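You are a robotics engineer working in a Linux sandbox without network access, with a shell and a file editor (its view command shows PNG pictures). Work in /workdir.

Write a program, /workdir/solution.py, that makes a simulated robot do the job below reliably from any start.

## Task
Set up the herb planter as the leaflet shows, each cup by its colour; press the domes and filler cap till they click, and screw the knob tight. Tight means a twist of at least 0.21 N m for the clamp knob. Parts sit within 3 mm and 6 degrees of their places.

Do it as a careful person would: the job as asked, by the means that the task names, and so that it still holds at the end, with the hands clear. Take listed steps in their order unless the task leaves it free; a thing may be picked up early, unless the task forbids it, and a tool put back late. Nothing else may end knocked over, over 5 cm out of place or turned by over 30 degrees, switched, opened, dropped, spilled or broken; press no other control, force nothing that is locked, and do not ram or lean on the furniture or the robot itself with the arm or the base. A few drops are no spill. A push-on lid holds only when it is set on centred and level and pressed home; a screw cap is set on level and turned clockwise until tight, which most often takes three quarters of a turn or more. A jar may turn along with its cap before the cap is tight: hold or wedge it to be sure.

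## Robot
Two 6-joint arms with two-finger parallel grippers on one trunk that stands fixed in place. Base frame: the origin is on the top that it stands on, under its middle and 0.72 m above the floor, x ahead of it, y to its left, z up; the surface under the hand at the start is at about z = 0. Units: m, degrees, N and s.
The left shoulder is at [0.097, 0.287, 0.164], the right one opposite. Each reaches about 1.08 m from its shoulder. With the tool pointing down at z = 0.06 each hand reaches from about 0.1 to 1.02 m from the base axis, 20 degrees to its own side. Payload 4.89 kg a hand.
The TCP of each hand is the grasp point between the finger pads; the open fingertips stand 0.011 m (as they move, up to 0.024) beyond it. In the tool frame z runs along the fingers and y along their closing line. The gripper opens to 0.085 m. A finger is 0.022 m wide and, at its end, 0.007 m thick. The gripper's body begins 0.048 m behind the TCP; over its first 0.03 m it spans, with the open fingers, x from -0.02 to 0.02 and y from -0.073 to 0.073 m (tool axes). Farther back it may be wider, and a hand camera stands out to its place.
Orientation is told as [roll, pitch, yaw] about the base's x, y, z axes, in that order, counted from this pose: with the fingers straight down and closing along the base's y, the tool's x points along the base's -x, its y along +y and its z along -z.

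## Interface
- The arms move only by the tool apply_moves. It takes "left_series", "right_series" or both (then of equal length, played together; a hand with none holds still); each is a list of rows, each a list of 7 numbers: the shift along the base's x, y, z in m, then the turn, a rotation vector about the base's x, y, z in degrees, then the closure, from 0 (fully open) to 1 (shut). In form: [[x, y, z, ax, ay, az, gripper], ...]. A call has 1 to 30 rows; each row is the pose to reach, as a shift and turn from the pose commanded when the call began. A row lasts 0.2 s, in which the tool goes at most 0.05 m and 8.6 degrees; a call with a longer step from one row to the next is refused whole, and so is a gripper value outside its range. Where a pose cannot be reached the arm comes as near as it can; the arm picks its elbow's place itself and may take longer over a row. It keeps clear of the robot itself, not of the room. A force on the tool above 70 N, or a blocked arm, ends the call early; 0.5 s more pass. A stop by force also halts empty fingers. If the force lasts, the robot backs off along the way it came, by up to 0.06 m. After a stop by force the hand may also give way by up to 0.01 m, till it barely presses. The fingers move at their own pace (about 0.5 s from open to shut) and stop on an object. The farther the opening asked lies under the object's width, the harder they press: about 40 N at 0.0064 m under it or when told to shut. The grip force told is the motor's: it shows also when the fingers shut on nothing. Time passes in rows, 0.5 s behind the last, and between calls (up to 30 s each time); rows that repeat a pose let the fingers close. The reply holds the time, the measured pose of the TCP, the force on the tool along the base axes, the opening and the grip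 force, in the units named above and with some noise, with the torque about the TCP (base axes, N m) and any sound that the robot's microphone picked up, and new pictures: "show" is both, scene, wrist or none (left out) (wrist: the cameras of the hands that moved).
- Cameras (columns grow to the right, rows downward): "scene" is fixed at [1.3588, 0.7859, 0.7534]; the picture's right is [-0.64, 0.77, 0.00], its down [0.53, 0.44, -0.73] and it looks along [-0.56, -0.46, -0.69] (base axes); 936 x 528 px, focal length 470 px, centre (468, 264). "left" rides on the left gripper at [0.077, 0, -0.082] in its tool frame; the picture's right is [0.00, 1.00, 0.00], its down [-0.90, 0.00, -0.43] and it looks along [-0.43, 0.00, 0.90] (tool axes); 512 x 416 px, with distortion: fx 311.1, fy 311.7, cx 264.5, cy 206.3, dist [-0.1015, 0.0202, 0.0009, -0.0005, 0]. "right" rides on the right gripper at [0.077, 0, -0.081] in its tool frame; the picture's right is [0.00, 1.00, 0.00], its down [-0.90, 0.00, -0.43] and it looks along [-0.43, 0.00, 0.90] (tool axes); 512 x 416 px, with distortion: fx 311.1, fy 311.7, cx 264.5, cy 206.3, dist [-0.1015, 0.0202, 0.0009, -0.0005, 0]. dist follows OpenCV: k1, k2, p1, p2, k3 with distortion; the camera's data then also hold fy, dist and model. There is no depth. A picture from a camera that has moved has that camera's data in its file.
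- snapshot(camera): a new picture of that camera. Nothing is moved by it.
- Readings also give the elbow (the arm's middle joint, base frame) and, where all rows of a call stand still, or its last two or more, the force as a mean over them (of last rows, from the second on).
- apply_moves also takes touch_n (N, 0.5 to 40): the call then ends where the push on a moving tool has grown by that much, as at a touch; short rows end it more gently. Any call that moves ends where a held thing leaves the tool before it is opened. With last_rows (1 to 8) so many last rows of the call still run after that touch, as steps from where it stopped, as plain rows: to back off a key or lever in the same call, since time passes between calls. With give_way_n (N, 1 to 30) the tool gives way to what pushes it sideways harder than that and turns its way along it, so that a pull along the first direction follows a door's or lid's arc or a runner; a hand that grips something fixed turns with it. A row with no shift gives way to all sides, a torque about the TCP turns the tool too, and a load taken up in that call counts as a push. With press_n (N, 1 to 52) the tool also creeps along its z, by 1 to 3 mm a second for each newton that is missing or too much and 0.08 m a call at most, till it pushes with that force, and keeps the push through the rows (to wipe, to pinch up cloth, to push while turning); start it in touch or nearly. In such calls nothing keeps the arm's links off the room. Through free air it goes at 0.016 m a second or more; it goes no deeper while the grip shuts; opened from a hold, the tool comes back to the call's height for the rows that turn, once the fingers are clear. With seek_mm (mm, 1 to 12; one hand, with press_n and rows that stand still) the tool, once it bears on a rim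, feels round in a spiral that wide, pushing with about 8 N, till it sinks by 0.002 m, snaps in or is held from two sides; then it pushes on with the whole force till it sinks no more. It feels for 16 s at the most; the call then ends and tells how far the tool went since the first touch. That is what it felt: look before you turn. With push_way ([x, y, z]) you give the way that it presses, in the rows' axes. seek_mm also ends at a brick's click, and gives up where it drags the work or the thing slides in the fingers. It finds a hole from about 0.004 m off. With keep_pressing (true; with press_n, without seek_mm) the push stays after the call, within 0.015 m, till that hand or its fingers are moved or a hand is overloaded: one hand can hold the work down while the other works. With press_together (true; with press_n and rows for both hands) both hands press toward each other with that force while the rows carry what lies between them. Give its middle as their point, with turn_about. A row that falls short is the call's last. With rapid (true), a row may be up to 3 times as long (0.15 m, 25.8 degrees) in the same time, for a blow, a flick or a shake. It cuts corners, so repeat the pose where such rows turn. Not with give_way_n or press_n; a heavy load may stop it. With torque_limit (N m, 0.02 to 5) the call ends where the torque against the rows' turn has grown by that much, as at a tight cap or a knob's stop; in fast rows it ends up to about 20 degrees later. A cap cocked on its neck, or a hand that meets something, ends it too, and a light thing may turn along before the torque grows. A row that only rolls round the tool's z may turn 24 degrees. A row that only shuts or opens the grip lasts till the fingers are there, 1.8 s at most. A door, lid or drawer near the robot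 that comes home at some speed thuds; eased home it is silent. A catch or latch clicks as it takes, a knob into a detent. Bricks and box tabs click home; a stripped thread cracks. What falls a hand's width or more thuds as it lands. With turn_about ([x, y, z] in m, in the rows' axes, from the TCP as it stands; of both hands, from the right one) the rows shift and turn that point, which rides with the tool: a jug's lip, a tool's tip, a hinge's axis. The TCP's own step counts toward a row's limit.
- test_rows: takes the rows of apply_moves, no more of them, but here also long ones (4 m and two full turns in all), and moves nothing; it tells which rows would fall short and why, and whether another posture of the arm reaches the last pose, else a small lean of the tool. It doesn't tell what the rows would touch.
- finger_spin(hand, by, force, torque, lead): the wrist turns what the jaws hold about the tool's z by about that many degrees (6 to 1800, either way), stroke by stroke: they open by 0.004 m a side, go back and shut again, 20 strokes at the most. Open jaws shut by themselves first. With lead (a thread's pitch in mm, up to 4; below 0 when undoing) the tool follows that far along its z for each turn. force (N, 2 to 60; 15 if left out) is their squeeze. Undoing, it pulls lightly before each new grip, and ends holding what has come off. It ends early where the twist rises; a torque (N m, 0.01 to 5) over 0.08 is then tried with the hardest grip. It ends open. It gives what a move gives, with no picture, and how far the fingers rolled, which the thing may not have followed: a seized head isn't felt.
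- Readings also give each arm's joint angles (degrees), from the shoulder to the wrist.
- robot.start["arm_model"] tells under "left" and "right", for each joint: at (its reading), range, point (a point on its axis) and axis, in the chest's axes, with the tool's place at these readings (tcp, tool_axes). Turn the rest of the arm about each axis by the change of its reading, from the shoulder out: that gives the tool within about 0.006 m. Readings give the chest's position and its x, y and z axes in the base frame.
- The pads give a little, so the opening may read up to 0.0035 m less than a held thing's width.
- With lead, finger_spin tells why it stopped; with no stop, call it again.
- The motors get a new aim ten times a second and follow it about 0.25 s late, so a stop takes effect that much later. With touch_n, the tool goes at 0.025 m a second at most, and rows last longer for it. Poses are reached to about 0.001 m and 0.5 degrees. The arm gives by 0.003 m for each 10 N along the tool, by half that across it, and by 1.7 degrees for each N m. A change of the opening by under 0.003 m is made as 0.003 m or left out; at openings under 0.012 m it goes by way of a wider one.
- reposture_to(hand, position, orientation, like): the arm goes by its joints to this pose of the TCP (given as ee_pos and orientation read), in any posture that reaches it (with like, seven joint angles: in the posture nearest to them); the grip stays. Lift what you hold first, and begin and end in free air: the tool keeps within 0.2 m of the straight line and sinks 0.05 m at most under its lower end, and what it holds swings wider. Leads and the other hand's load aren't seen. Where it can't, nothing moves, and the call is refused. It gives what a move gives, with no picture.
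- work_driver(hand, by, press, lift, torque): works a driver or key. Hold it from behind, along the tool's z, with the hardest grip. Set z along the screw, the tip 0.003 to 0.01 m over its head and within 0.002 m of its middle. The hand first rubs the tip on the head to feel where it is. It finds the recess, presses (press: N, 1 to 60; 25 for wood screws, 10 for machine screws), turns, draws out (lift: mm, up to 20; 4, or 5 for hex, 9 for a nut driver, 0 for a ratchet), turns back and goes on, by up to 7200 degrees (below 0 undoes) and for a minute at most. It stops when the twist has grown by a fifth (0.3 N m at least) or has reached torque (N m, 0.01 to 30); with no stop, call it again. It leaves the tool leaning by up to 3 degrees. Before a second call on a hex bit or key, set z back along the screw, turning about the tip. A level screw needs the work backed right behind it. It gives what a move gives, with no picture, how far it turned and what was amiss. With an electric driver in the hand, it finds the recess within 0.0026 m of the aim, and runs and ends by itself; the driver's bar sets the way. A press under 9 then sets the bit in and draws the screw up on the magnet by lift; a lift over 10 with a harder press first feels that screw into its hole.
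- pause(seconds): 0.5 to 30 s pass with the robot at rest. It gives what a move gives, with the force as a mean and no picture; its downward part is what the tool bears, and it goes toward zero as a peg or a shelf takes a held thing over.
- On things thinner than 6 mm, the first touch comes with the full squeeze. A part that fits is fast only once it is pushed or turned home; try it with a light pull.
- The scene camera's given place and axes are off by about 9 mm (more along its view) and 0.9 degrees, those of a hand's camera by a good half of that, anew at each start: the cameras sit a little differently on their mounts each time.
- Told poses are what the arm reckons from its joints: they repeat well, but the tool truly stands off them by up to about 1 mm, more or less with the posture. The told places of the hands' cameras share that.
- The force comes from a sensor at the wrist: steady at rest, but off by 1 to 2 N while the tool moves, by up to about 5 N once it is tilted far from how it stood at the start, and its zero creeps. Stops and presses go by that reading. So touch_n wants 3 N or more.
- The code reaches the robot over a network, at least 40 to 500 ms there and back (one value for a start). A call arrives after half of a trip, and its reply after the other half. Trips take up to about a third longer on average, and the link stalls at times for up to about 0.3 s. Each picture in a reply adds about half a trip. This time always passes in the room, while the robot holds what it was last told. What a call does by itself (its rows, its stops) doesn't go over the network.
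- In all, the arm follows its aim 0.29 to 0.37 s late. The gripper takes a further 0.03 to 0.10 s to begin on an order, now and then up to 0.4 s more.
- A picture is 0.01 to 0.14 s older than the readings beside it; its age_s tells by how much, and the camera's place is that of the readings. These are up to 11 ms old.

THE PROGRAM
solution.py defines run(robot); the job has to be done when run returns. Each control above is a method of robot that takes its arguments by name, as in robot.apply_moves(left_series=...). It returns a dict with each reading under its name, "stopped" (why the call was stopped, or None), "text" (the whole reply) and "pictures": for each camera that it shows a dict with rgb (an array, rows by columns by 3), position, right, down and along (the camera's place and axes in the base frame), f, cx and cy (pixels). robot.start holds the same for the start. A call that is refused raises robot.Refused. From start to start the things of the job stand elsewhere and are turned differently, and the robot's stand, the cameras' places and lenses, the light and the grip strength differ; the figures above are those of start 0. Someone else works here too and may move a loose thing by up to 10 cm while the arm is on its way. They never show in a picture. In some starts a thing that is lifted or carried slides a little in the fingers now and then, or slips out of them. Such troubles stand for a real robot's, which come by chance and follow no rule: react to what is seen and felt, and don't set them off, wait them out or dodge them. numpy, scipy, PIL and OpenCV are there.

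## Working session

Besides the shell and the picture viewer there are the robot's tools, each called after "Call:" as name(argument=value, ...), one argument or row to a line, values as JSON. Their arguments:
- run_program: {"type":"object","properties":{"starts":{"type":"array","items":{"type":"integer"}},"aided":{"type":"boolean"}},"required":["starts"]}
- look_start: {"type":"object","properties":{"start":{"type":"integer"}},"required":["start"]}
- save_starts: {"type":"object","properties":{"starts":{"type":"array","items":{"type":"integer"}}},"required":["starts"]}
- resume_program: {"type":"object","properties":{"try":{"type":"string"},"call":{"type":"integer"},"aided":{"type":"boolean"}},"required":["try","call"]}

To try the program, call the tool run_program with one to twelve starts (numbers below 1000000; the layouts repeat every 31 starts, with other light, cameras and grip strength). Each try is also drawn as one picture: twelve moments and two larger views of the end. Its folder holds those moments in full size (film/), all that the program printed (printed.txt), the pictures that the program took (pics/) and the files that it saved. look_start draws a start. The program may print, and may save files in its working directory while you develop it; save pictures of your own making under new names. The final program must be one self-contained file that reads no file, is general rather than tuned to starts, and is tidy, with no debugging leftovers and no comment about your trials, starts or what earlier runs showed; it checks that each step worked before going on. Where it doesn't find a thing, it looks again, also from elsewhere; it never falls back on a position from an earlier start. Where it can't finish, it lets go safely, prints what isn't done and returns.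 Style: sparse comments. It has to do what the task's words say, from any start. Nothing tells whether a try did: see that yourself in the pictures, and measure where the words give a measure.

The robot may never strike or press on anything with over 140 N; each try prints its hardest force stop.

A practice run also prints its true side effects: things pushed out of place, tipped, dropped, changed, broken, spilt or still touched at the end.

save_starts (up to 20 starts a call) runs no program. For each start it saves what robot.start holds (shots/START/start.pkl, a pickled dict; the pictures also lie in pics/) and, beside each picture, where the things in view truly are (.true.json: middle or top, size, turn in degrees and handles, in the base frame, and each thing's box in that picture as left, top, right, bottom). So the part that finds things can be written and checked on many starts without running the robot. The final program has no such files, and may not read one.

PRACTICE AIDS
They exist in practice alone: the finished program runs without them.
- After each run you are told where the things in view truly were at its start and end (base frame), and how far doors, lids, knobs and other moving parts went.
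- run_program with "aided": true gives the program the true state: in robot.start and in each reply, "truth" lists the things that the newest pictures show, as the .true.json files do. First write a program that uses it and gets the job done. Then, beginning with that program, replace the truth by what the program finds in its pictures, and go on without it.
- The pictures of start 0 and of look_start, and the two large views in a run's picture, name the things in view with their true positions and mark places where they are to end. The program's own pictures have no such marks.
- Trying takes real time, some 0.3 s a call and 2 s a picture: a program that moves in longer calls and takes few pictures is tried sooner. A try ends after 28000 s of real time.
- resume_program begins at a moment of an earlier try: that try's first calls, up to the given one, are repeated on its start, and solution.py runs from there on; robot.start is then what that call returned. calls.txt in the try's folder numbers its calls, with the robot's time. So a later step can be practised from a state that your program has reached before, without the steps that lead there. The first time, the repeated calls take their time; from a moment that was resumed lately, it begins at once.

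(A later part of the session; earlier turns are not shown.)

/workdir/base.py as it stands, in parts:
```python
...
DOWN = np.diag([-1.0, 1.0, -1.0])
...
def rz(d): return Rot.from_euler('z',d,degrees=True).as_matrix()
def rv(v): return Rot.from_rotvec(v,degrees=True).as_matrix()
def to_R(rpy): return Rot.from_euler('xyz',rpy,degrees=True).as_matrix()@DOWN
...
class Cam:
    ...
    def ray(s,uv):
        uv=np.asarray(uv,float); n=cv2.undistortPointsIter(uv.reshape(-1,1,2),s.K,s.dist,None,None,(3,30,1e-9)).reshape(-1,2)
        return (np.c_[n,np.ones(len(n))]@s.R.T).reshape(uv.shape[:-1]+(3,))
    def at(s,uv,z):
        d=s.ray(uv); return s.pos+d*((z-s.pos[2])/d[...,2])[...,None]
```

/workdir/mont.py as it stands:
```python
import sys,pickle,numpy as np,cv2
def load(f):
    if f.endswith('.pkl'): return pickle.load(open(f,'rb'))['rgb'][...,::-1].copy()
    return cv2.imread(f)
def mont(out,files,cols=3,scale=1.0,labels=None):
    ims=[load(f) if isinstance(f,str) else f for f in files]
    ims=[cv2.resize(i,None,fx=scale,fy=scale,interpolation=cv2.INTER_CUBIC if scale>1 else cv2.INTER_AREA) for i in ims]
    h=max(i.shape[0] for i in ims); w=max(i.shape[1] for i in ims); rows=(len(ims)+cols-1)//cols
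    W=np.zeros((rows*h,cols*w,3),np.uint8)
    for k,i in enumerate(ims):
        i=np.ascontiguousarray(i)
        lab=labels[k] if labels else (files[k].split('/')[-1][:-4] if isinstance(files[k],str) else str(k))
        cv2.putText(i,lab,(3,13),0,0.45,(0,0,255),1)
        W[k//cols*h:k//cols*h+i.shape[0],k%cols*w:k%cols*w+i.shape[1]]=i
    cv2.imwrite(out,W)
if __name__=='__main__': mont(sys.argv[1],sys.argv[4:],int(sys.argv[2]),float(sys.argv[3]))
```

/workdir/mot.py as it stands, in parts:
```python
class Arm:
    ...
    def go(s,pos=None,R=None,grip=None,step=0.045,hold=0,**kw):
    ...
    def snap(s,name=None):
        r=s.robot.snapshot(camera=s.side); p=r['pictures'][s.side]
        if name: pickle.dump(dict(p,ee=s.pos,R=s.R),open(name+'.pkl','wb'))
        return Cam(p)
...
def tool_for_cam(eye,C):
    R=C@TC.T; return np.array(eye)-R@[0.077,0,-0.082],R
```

View /workdir/runs/004_start0/film.png

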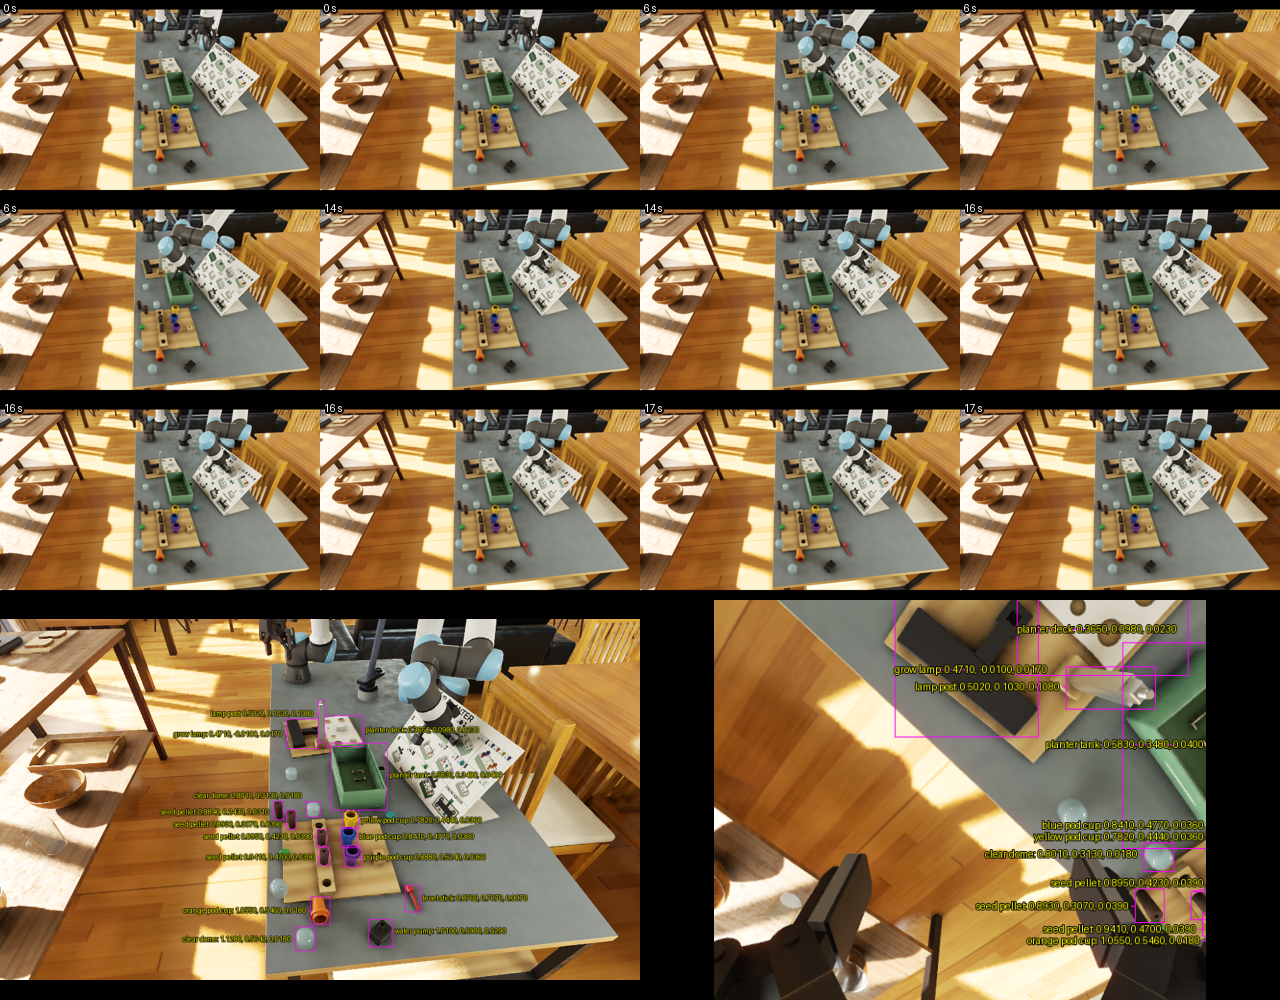

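```bash
cd /workdir
python - <<'E'
import json,pickle
from base import *
th={}
for c in ['scene','left','right']:
    for t in json.load(open(f'/workdir/shots/26/pics/000_{c}.true.json'))['things']:
        th[(t['name'],tuple(t['centre']))]=t
for k,t in sorted(th.items()): print('   ',t['name'],t['centre'],t['yaw'],t['tilt'])
c=Cam(pickle.load(open('shots/26/start.pkl','rb'))['pictures']['scene'])
print(c.at(np.array([[1690-1248,579-352],[1651-1248,660-352],[1584-1248,650-352],[1634-1248,532-352],[1557-1248,551-352],[1527-1248,537-352]])*1.5,0.012).round(3))
E
cat base.py mot.py > solution.py; cat >> solution.py <<'E'
def run(robot):
    L=Arm(robot,'left'); Rr=Arm(robot,'right')
    Rr.go(Rr.pos+[0,0,.08]); Rr.go([.3,-.35,.4])
    T={}
    for t in robot.start['truth']: T.setdefault(t['name'],[]).append(np.array(t['centre']))
    def view(name,t,dist,yaw,pitch):
        C=rz(yaw)@rv([0,-pitch,0])@np.array([[0,-1,0],[-1,0,0],[0,0,-1.]]).T
        C=C@rz(180) if (C[:,1]@(rz(yaw)@[1,0,0]))<0 else C
        p,R=tool_for_cam(t-C[:,2]*dist,C)
        L.go(p,R,hold=1); 
        if np.linalg.norm(p-L.pos)>.003: print(name,'short',p,L.pos)
        L.snap(name)
    L.go(L.pos*[1,1,0]+[.1,-.1,.38])
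    t=T['planter tank'][0]
    k=0
    for yaw,pitch,d in [(0,20,.33),(40,10,.33),(130,15,.33),(130,40,.28),(60,35,.28),(-50,20,.33),(-130,20,.33),(-50,5,.24),(0,25,.24)]:
        view('tank%d'%k,t,d,yaw,pitch); k+=1
    L.go(L.pos*[1,1,0]+[0,0,.32])
    for nm,key,ds in [('deck','planter deck',.38),('lamp','grow lamp',.38)]:
        for k,(yaw,pitch) in enumerate([(0,15),(-70,15),(-140,25)]):
            view(nm+'%d'%k,T[key][0],ds,yaw,pitch)
    t=T['lamp post'][0]+[0,0,.09]
    for k,(yaw,pitch) in enumerate([(-140,45),(-50,55),(-10,25)]): view('post%d'%k,t,.15,yaw,pitch)
    L.go([.55,.25,.3],DOWN)
    for nm,t in [('pump',T['water pump'][0]),('cup',T['purple pod cup'][0]),('ocup',T['orange pod cup'][0]),('pel',T['seed pellet'][0]),('stick',T['level stick'][0]),('dome',T['clear dome'][0])]+EXTRA:
        L.go(np.r_[np.array(t[:2])-[.04,0],.2],DOWN)
        for k,(yaw,pitch) in enumerate([(0,25),(45,50),(-45,50)]): view(nm+'%d'%k,np.array(t),.2,yaw,pitch)
        L.go(L.pos*[1,1,0]+[0,0,.2])
E
```

```text
    blue pod cup [0.77, 0.477, 0.036] 45.0 0
    clear dome [0.559, 0.525, 0.018] -103.0 0
    clear dome [0.668, 0.206, 0.018] 34.0 0
    grow lamp [0.384, -0.015, 0.017] 52.0 0
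    lamp post [0.415, 0.098, 0.108] 52.0 0
    level stick [0.738, 0.263, 0.007] 47.0 84
    orange pod cup [0.825, 0.696, 0.028] 138.0 0
    planter deck [0.204, 0.096, 0.023] -131.0 0
    planter tank [0.494, 0.333, 0.04] 40.0 0
    purple pod cup [0.817, 0.524, 0.036] 45.0 0
    seed pellet [0.644, 0.143, 0.031] 96.0 0
    seed pellet [0.806, 0.253, 0.031] 12.0 0
    seed pellet [0.824, 0.423, 0.039] 45.0 0
    seed pellet [0.871, 0.47, 0.039] 45.0 0
    water pump [0.67, 0.464, 0.037] -168.0 0
    yellow pod cup [0.72, 0.387, 0.036] 37.0 0
[[0.703 0.69  0.012]
 [0.974 0.61  0.012]
 [0.992 0.46  0.012]
 [0.551 0.517 0.012]
 [0.701 0.309 0.012]
 [0.668 0.202 0.012]]
```

```bash
cd /workdir; cat >> solution.py <<'E'
EXTRA=[('knob',[.703,.69,.012]),('cap',[.974,.61,.012])]
E
sed -i "s/L.go(np.r_\[np.array(t\[:2\])-\[.04,0\],.2\],DOWN)/L.go(np.r_[np.array(t[:2])-[.04 if nm!='cap' else .12,0],.2],DOWN)/; s/enumerate(\[(0,25),(45,50),(-45,50)\])/enumerate([(0,25),(45,50),(-45,50)] if nm!='cap' else [(10,45),(35,58),(-15,58)])/" solution.py
```

```text
(no output)
```

Call:
run_program(
  starts=[26],
  aided=true,
)

```text
start 26: the program ran to its end; ended at 163 s after 105 calls; force stops 0; side effects: none; picture: runs/005_start26/film.png
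truly, at the start (base frame, m): planter tank middle [0.494, 0.333, 0.04], turned 40.0 degrees; water pump middle [0.67, 0.464, 0.037], turned -168.0 degrees; planter deck middle [0.204, 0.096, 0.023], turned -131.0 degrees; purple pod cup middle [0.817, 0.524, 0.036], turned 45.0 degrees; seed pellet middle [0.644, 0.143, 0.031], turned 96.0 degrees; yellow pod cup middle [0.72, 0.387, 0.036], turned 37.0 degrees; seed pellet middle [0.824, 0.423, 0.039], turned 45.0 degrees; orange pod cup middle [0.825, 0.696, 0.028], turned 138.0 degrees; seed pellet middle [0.871, 0.47, 0.039], turned 45.0 degrees; blue pod cup middle [0.77, 0.477, 0.036], turned 45.0 degrees; seed pellet middle [0.806, 0.253, 0.031], turned 12.0 degrees; level stick middle [0.738, 0.263, 0.007], turned 47.0 degrees; lamp post middle [0.415, 0.098, 0.108], turned 52.0 degrees; grow lamp middle [0.384, -0.015, 0.017], turned 52.0 degrees; clear dome middle [0.668, 0.206, 0.018], turned 34.0 degrees; clear dome middle [0.559, 0.525, 0.018], turned -103.0 degrees
truly, at the end (base frame, m): planter tank middle [0.494, 0.333, 0.04], turned 40.0 degrees; water pump middle [0.67, 0.464, 0.037], turned -168.0 degrees; planter deck middle [0.204, 0.096, 0.023], turned -131.0 degrees; purple pod cup middle [0.817, 0.524, 0.036], turned 45.0 degrees; seed pellet middle [0.644, 0.143, 0.031], turned 96.0 degrees; yellow pod cup middle [0.72, 0.387, 0.036], turned 37.0 degrees; seed pellet middle [0.824, 0.423, 0.039], turned 45.0 degrees; orange pod cup middle [0.825, 0.696, 0.028], turned 138.0 degrees; seed pellet middle [0.871, 0.47, 0.039], turned 45.0 degrees; blue pod cup middle [0.77, 0.477, 0.036], turned 45.0 degrees; seed pellet middle [0.806, 0.253, 0.031], turned 12.0 degrees; level stick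 middle [0.738, 0.263, 0.007], turned 47.0 degrees; lamp post middle [0.415, 0.098, 0.108], turned 52.0 degrees; grow lamp middle [0.384, -0.015, 0.017], turned 52.0 degrees; clear dome middle [0.668, 0.206, 0.018], turned 34.0 degrees; clear dome middle [0.559, 0.525, 0.018], turned -103.0 degrees
```

```bash
cd /workdir; cat runs/005_start26/printed.txt; R=runs/005_start26; python mont.py v/a.png 3 1.2 $R/tank{0,3,7}.pkl $R/deck{0,2}.pkl $R/lamp{0,2}.pkl $R/post{0,1}.pkl
```

```text
(no output)
```

View /workdir/v/a.png

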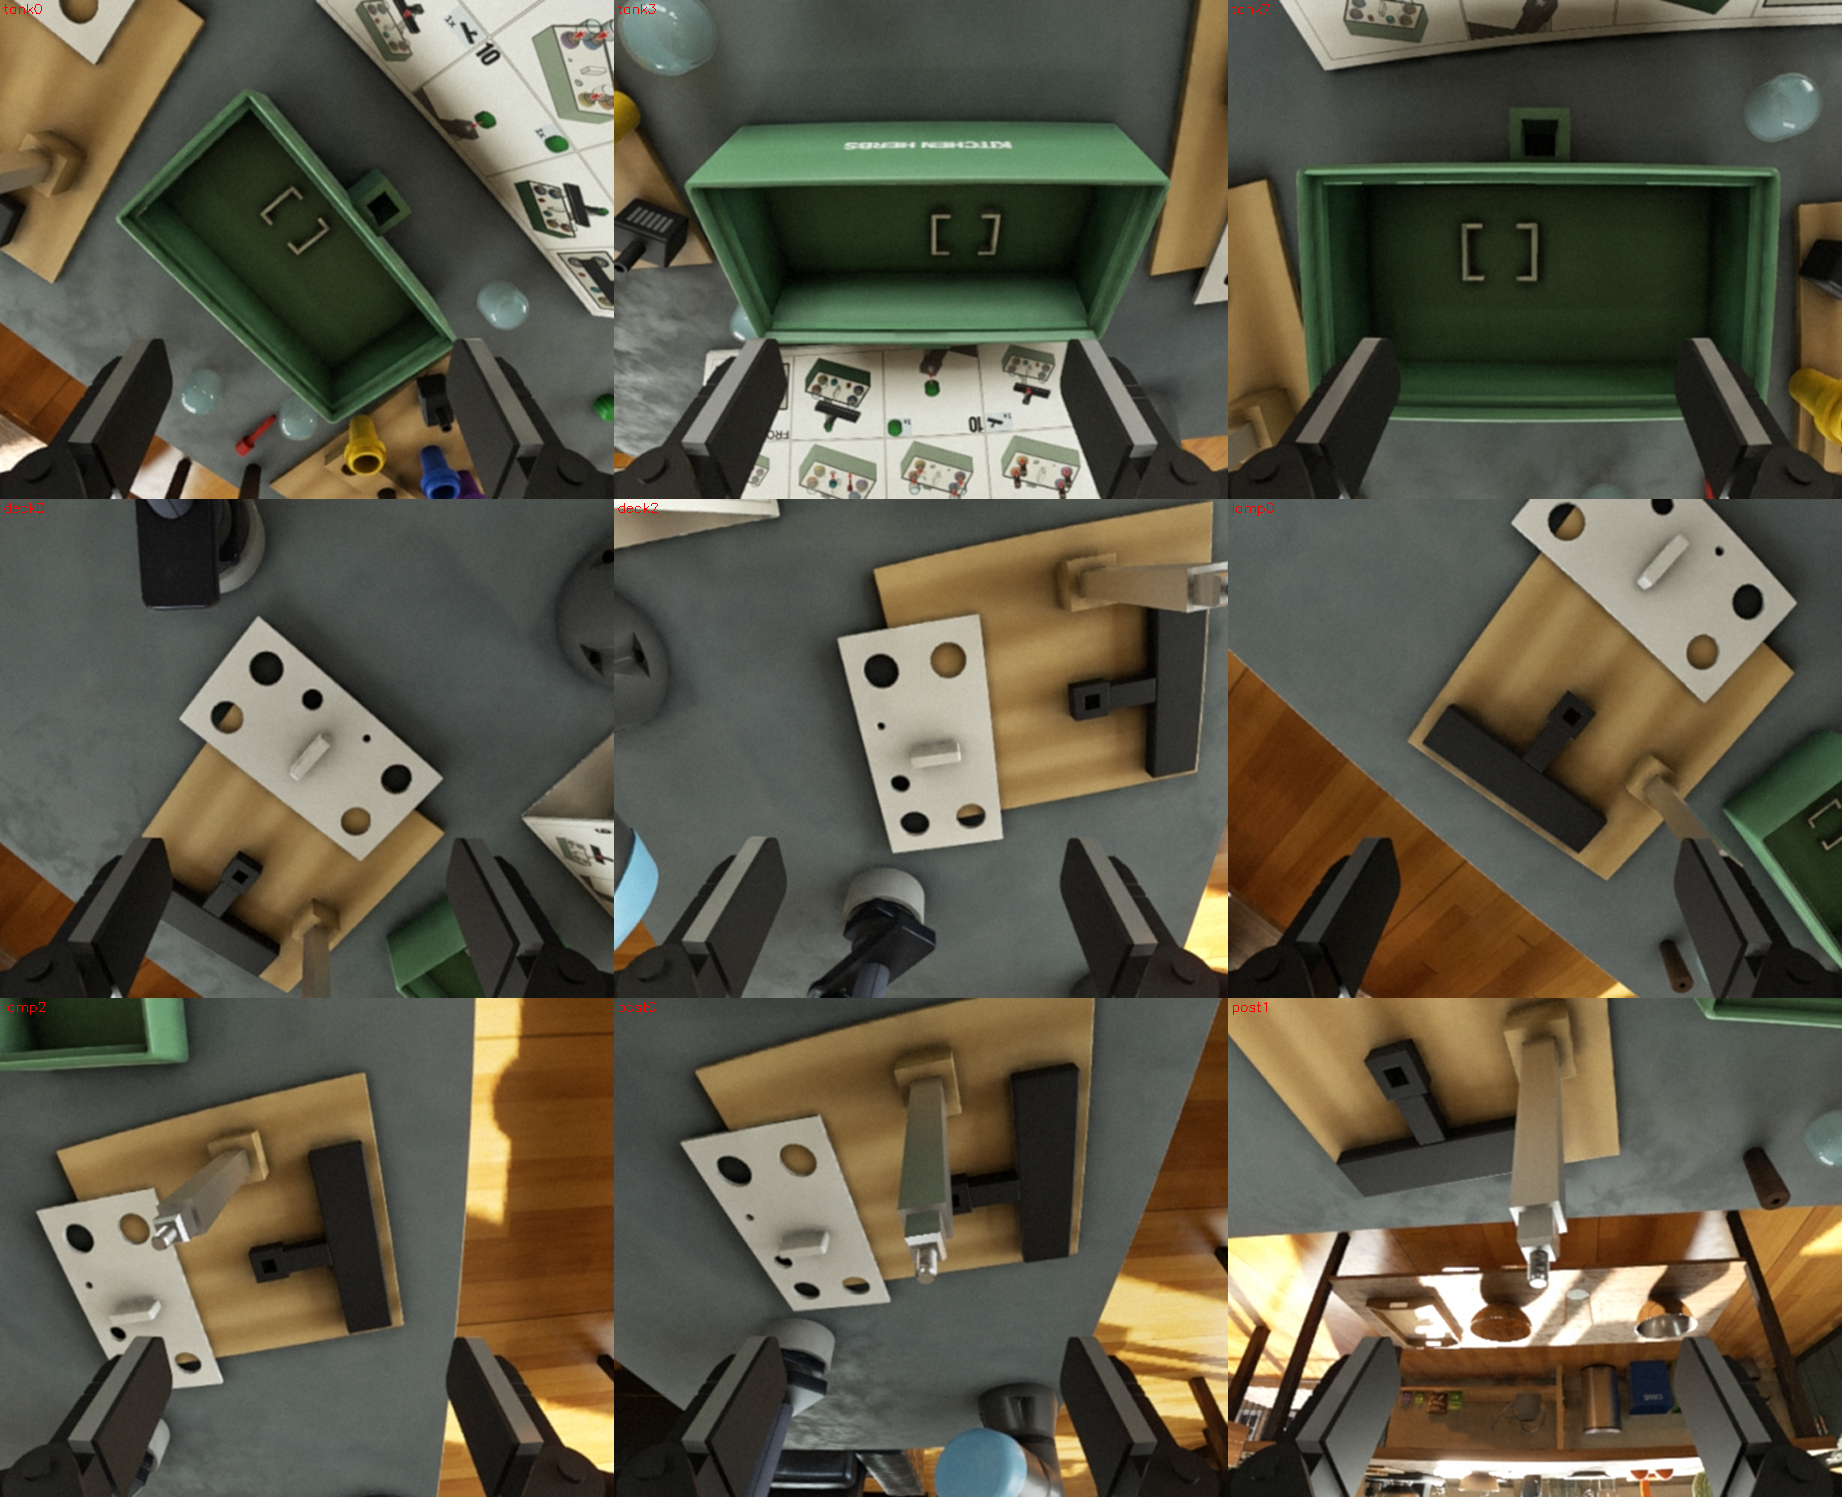

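```bash
cd /workdir; python - <<'E'
from mont import *
R='runs/005_start26/'
ims=[];labs=[]
for n in ['pump','ocup','pel','stick','dome','knob','cap']:
    for k in range(3):
        im=load(R+f'{n}{k}.pkl'); h=70 if n not in('knob','cap') else 50
        ims.append(cv2.resize(im[206-h:206+h,264-h:264+h],(300,300),interpolation=cv2.INTER_CUBIC)); labs.append(n+str(k))
mont('v/a.png',ims,6,1,labs)
E
```

```text
(no output)
```

View /workdir/v/a.png

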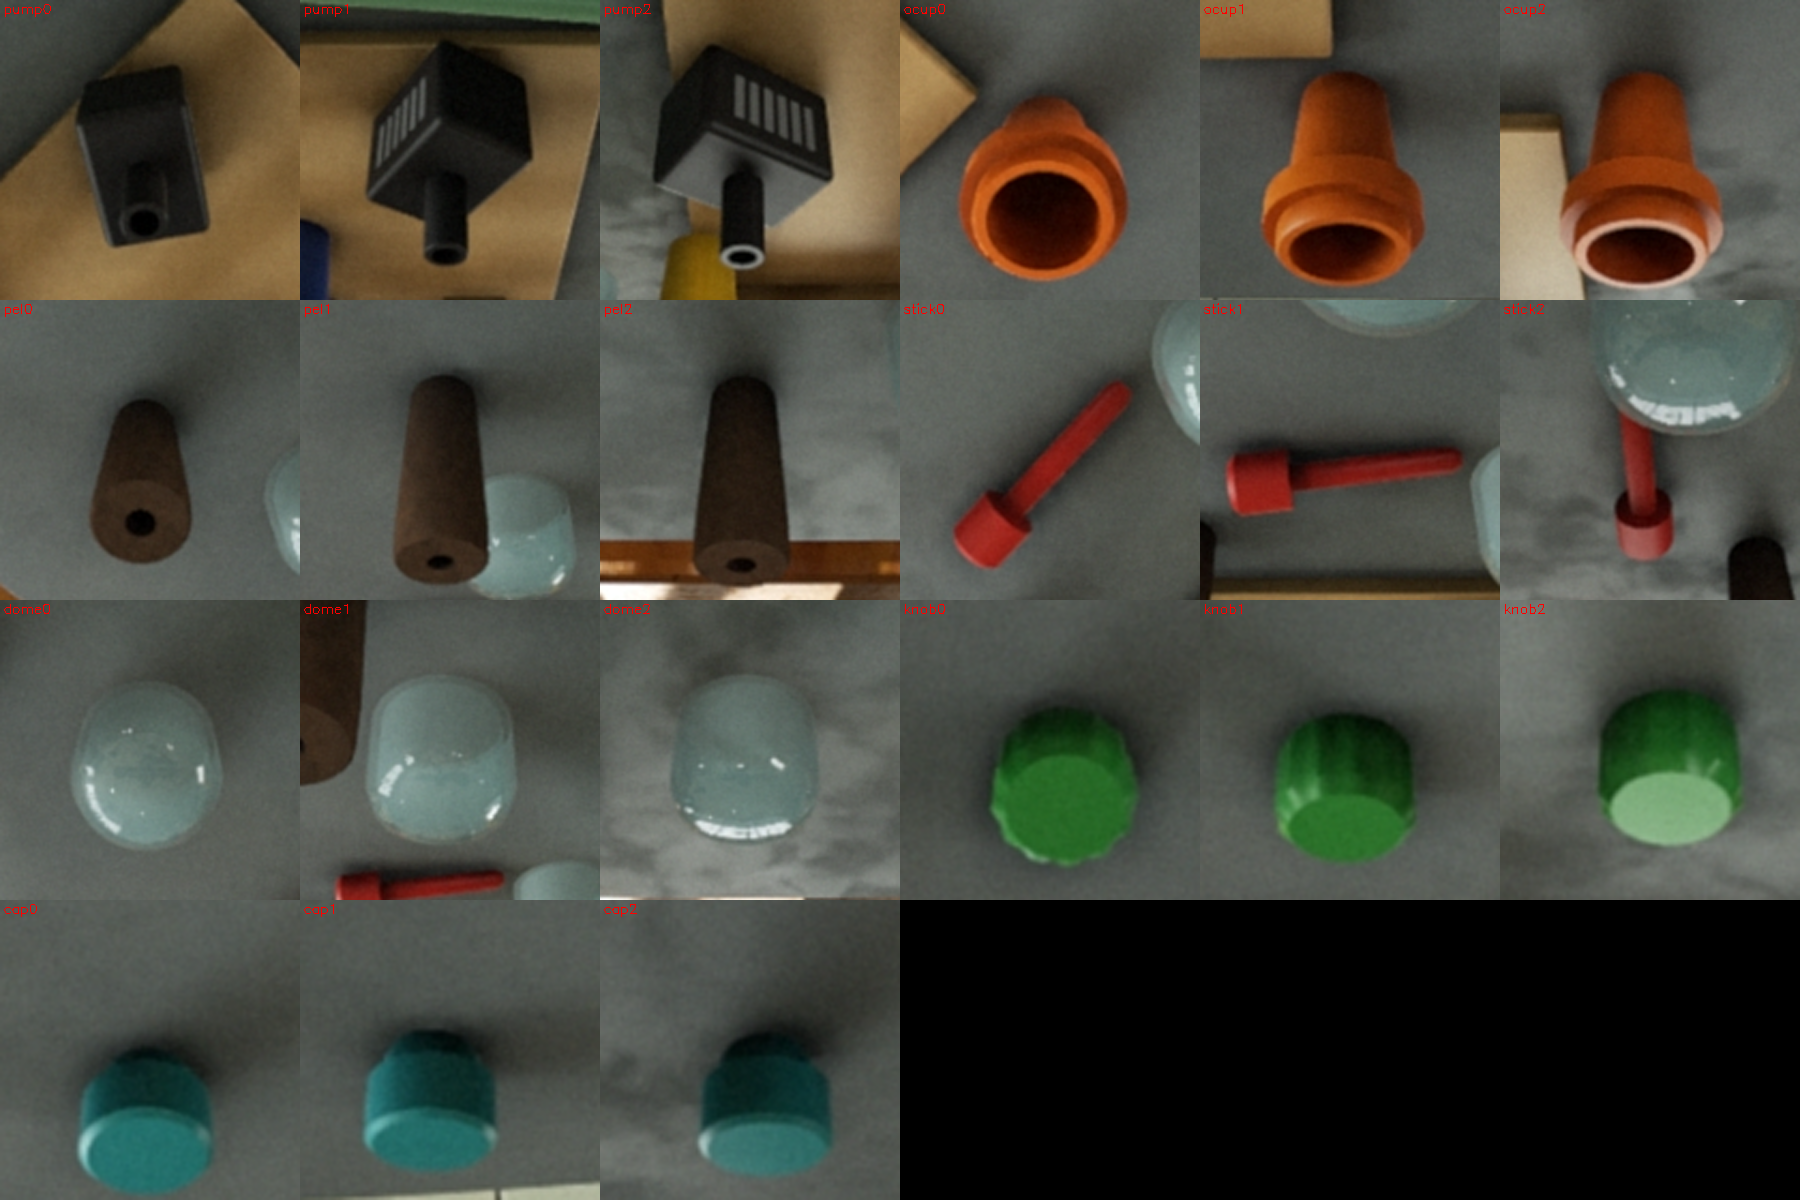

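```bash
cd /workdir; cat > ba.py <<'E'
import sys,glob
from base import *
from scipy.optimize import least_squares
def calib(files,verbose=True):
    cams=[Cam(pickle.load(open(f,'rb'))) for f in files]
    sift=cv2.SIFT_create(contrastThreshold=.02); F=[]
    for c in cams:
        g=cv2.cvtColor(c.rgb,cv2.COLOR_RGB2GRAY); m=np.full(g.shape,255,np.uint8); m[275:,:150]=0; m[275:,365:]=0
        k,d=sift.detectAndCompute(g,m); uv=np.array([p.pt for p in k])-.25
        F.append((c.ray(uv)@c.R,d))
    I=[];J=[];A=[];B=[]
    bf=cv2.BFMatcher()
    for i in range(len(cams)):
        for j in range(i):
            if np.linalg.norm(cams[i].pos-cams[j].pos)<.03: continue
            for m,n in bf.knnMatch(F[i][1],F[j][1],k=2):
                if m.distance<.7*n.distance: I.append(i);J.append(j);A.append(F[i][0][m.queryIdx]);B.append(F[j][0][m.trainIdx])
    I,J,A,B=map(np.array,(I,J,A,B)); Rs=np.array([c.R for c in cams]); ps=np.array([c.pos for c in cams])
    def res(x,k=slice(None)):
        dR=Rot.from_rotvec(x[3:6]).as_matrix(); p=ps+Rs@x[:3]; R=Rs@dR
        a=np.einsum('nij,nj->ni',R[I[k]],A[k]); b=np.einsum('nij,nj->ni',R[J[k]],B[k]); t=p[I[k]]-p[J[k]]
        na=np.cross(t,a); nb=np.cross(t,b)
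        return 311*np.einsum('ni,ni->n',na,b)/np.sqrt((na**2).sum(1)+(nb**2).sum(1))
    x=np.zeros(6)
    for th,s in [(15,3),(5,1),(2,.5)]:
        k=np.abs(res(x))<th
        r=least_squares(res,x,args=(k,),loss='cauchy',f_scale=s,x_scale=.01); x=r.x
        if verbose: print(k.sum(),len(k),np.median(np.abs(r.fun)),(x[:3]*1000).round(2),np.degrees(x[3:6]).round(3))
    return x
if __name__=='__main__':
    fs=sorted(glob.glob(sys.argv[1]+'/*.pkl')); x=calib(fs); np.save(sys.argv[1].rstrip('/').split('/')[-1]+'_cal.npy',x)
    calib(fs[::2]); calib(fs[1::2]); calib([f for f in fs if 'tank' in f])
E
python ba.py runs/005_start26; cat runs/005_start26/pics/000_left.json; python - <<'E'
from base import *
import glob
for f in sorted(glob.glob('runs/005_start26/tank*.pkl')):
    p=pickle.load(open(f,'rb')); c=Cam(p); print(((c.pos-p['ee'])@p['R']).round(4),(p['R'].T@c.R)[:,2].round(4))
for s in range(0,31,3):
    d=pickle.load(open(f'shots/{s}/start.pkl','rb')); p=d['pictures']['left']; c=Cam(p); R=to_R(d['left_orientation'])
    print(s,((c.pos-d['left_ee_pos'])@R).round(4),(R.T@c.R)[:,2].round(4),(R.T@c.R)[:,0].round(4),p['f'],p['fy'],p['cx'],p['cy'],p['dist'],p['rgb'].shape)
E
```

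```text
4998 13022 0.5102153982108842 [ 2.68 -3.51  6.03] [ 0.323  0.146 -0.007]
4227 13022 0.36596931576192016 [ 3.41 -3.78  6.43] [ 0.295  0.038 -0.069]
3778 13022 0.3111328717993641 [ 3.54 -3.87  6.57] [ 0.282  0.02  -0.081]
910 2655 0.6210994769520995 [ 3.16 -3.2   6.71] [ 0.402  0.055 -0.077]
757 2655 0.4095865380824603 [ 3.97 -3.67  7.1 ] [ 0.331 -0.057 -0.087]
655 2655 0.2941602337214352 [ 4.13 -3.88  7.32] [ 0.291 -0.08  -0.1  ]
1353 3333 0.4852175914775919 [ 2.93 -3.87  5.52] [ 0.22   0.11  -0.064]
1149 3333 0.3618618437214769 [ 3.43 -3.55  5.94] [ 0.273  0.035 -0.073]
1036 3333 0.3142626878870348 [ 3.5  -3.66  6.31] [ 0.27   0.027 -0.07 ]
2009 2741 0.27529935690102325 [ 1.38 -3.68  4.03] [ 0.314  0.4   -0.85 ]
1870 2741 0.22749682212927824 [ 2.53 -3.68  5.27] [ 0.321  0.212 -0.769]
1794 2741 0.21097377255773975 [ 2.65 -3.63  5.2 ] [ 0.327  0.191 -0.764]
{"position": [0.4527, 0.5292, 0.4459], "right": [-0.0007, 1.0, -0.0008], "down": [0.902, 0.001, 0.4317], "along": [0.4317, -0.0004, -0.902], "f": 311.1, "cx": 264.5, "cy": 206.3, "fy": 311.7, "dist": [-0.1015, 0.0202, 0.0009, -0.0005, 0], "model": "radial", "age_s": 0.051}[ 0.0771 -0.0009 -0.0818] [-0.4296 -0.      0.903 ]
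[ 0.0773 -0.0008 -0.0818] [-4.308e-01  6.000e-04  9.025e-01]
[ 0.0773 -0.001  -0.0818] [-0.4306 -0.      0.9025]
[ 0.0771 -0.0009 -0.082 ] [-4.295e-01  7.000e-04  9.031e-01]
[ 0.0774 -0.0008 -0.0815] [-0.4309  0.001   0.9024]
[ 0.0773 -0.001  -0.0821] [-4.298e-01  8.000e-04  9.029e-01]
[ 0.077  -0.0007 -0.0817] [-4.294e-01 -2.000e-04  9.031e-01]
[ 0.0771 -0.0008 -0.0816] [-4.308e-01  7.000e-04  9.025e-01]
[ 0.0771 -0.0006 -0.0818] [-0.4292  0.001   0.9032]
0 [ 0.0776 -0.0007 -0.0817] [-4.310e-01 -4.000e-04  9.023e-01] [-0.001  1.    -0.   ] 311.1 311.7 264.5 206.3 [-0.1015  0.0202  0.0009 -0.0005  0.    ] (416, 512, 3)
3 [ 0.077  -0.0007 -0.0822] [-0.4304 -0.0011  0.9026] [3.0e-04 1.0e+00 1.4e-03] 311.1 311.7 264.5 206.3 [-0.1015  0.0202  0.0009 -0.0005  0.    ] (416, 512, 3)
6 [ 0.0773 -0.0008 -0.0819] [-4.299e-01  3.000e-04  9.029e-01] [ 6.e-04  1.e+00 -1.e-04] 311.1 311.7 264.5 206.3 [-0.1015  0.0202  0.0009 -0.0005  0.    ] (416, 512, 3)
9 [ 0.0773 -0.0011 -0.0818] [-0.4297 -0.      0.903 ] [-3.e-04  1.e+00 -1.e-04] 311.1 311.7 264.5 206.3 [-0.1015  0.0202  0.0009 -0.0005  0.    ] (416, 512, 3)
12 [ 0.0772 -0.0005 -0.0819] [-4.317e-01  3.000e-04  9.020e-01] [-6.e-04  1.e+00 -6.e-04] 311.1 311.7 264.5 206.3 [-0.1015  0.0202  0.0009 -0.0005  0.    ] (416, 512, 3)
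15 [ 0.077  -0.0008 -0.0819] [-4.300e-01  3.000e-04  9.028e-01] [ 1.e-04  1.e+00 -2.e-04] 311.1 311.7 264.5 206.3 [-0.1015  0.0202  0.0009 -0.0005  0.    ] (416, 512, 3)
18 [ 0.0773 -0.0008 -0.0817] [-0.4289  0.001   0.9034] [ 1.0e-04  1.0e+00 -1.1e-03] 311.1 311.7 264.5 206.3 [-0.1015  0.0202  0.0009 -0.0005  0.    ] (416, 512, 3)
21 [ 0.0769 -0.0008 -0.0821] [-4.297e-01  9.000e-04  9.030e-01] [ 2.e-04  1.e+00 -8.e-04] 311.1 311.7 264.5 206.3 [-0.1015  0.0202  0.0009 -0.0005  0.    ] (416, 512, 3)
24 [ 0.0772 -0.0009 -0.0819] [-4.296e-01  9.000e-04  9.030e-01] [-0.002  1.    -0.002] 311.1 311.7 264.5 206.3 [-0.1015  0.0202  0.0009 -0.0005  0.    ] (416, 512, 3)
27 [ 0.0774 -0.0008 -0.0821] [-4.305e-01 -3.000e-04  9.026e-01] [-9.e-04  1.e+00 -1.e-04] 311.1 311.7 264.5 206.3 [-0.1015  0.0202  0.0009 -0.0005  0.    ] (416, 512, 3)
30 [ 0.077  -0.001  -0.0819] [-0.429   0.001   0.9033] [ 1.7e-03  1.0e+00 -3.0e-04] 311.1 311.7 264.5 206.3 [-0.1015  0.0202  0.0009 -0.0005  0.    ] (416, 512, 3)
```

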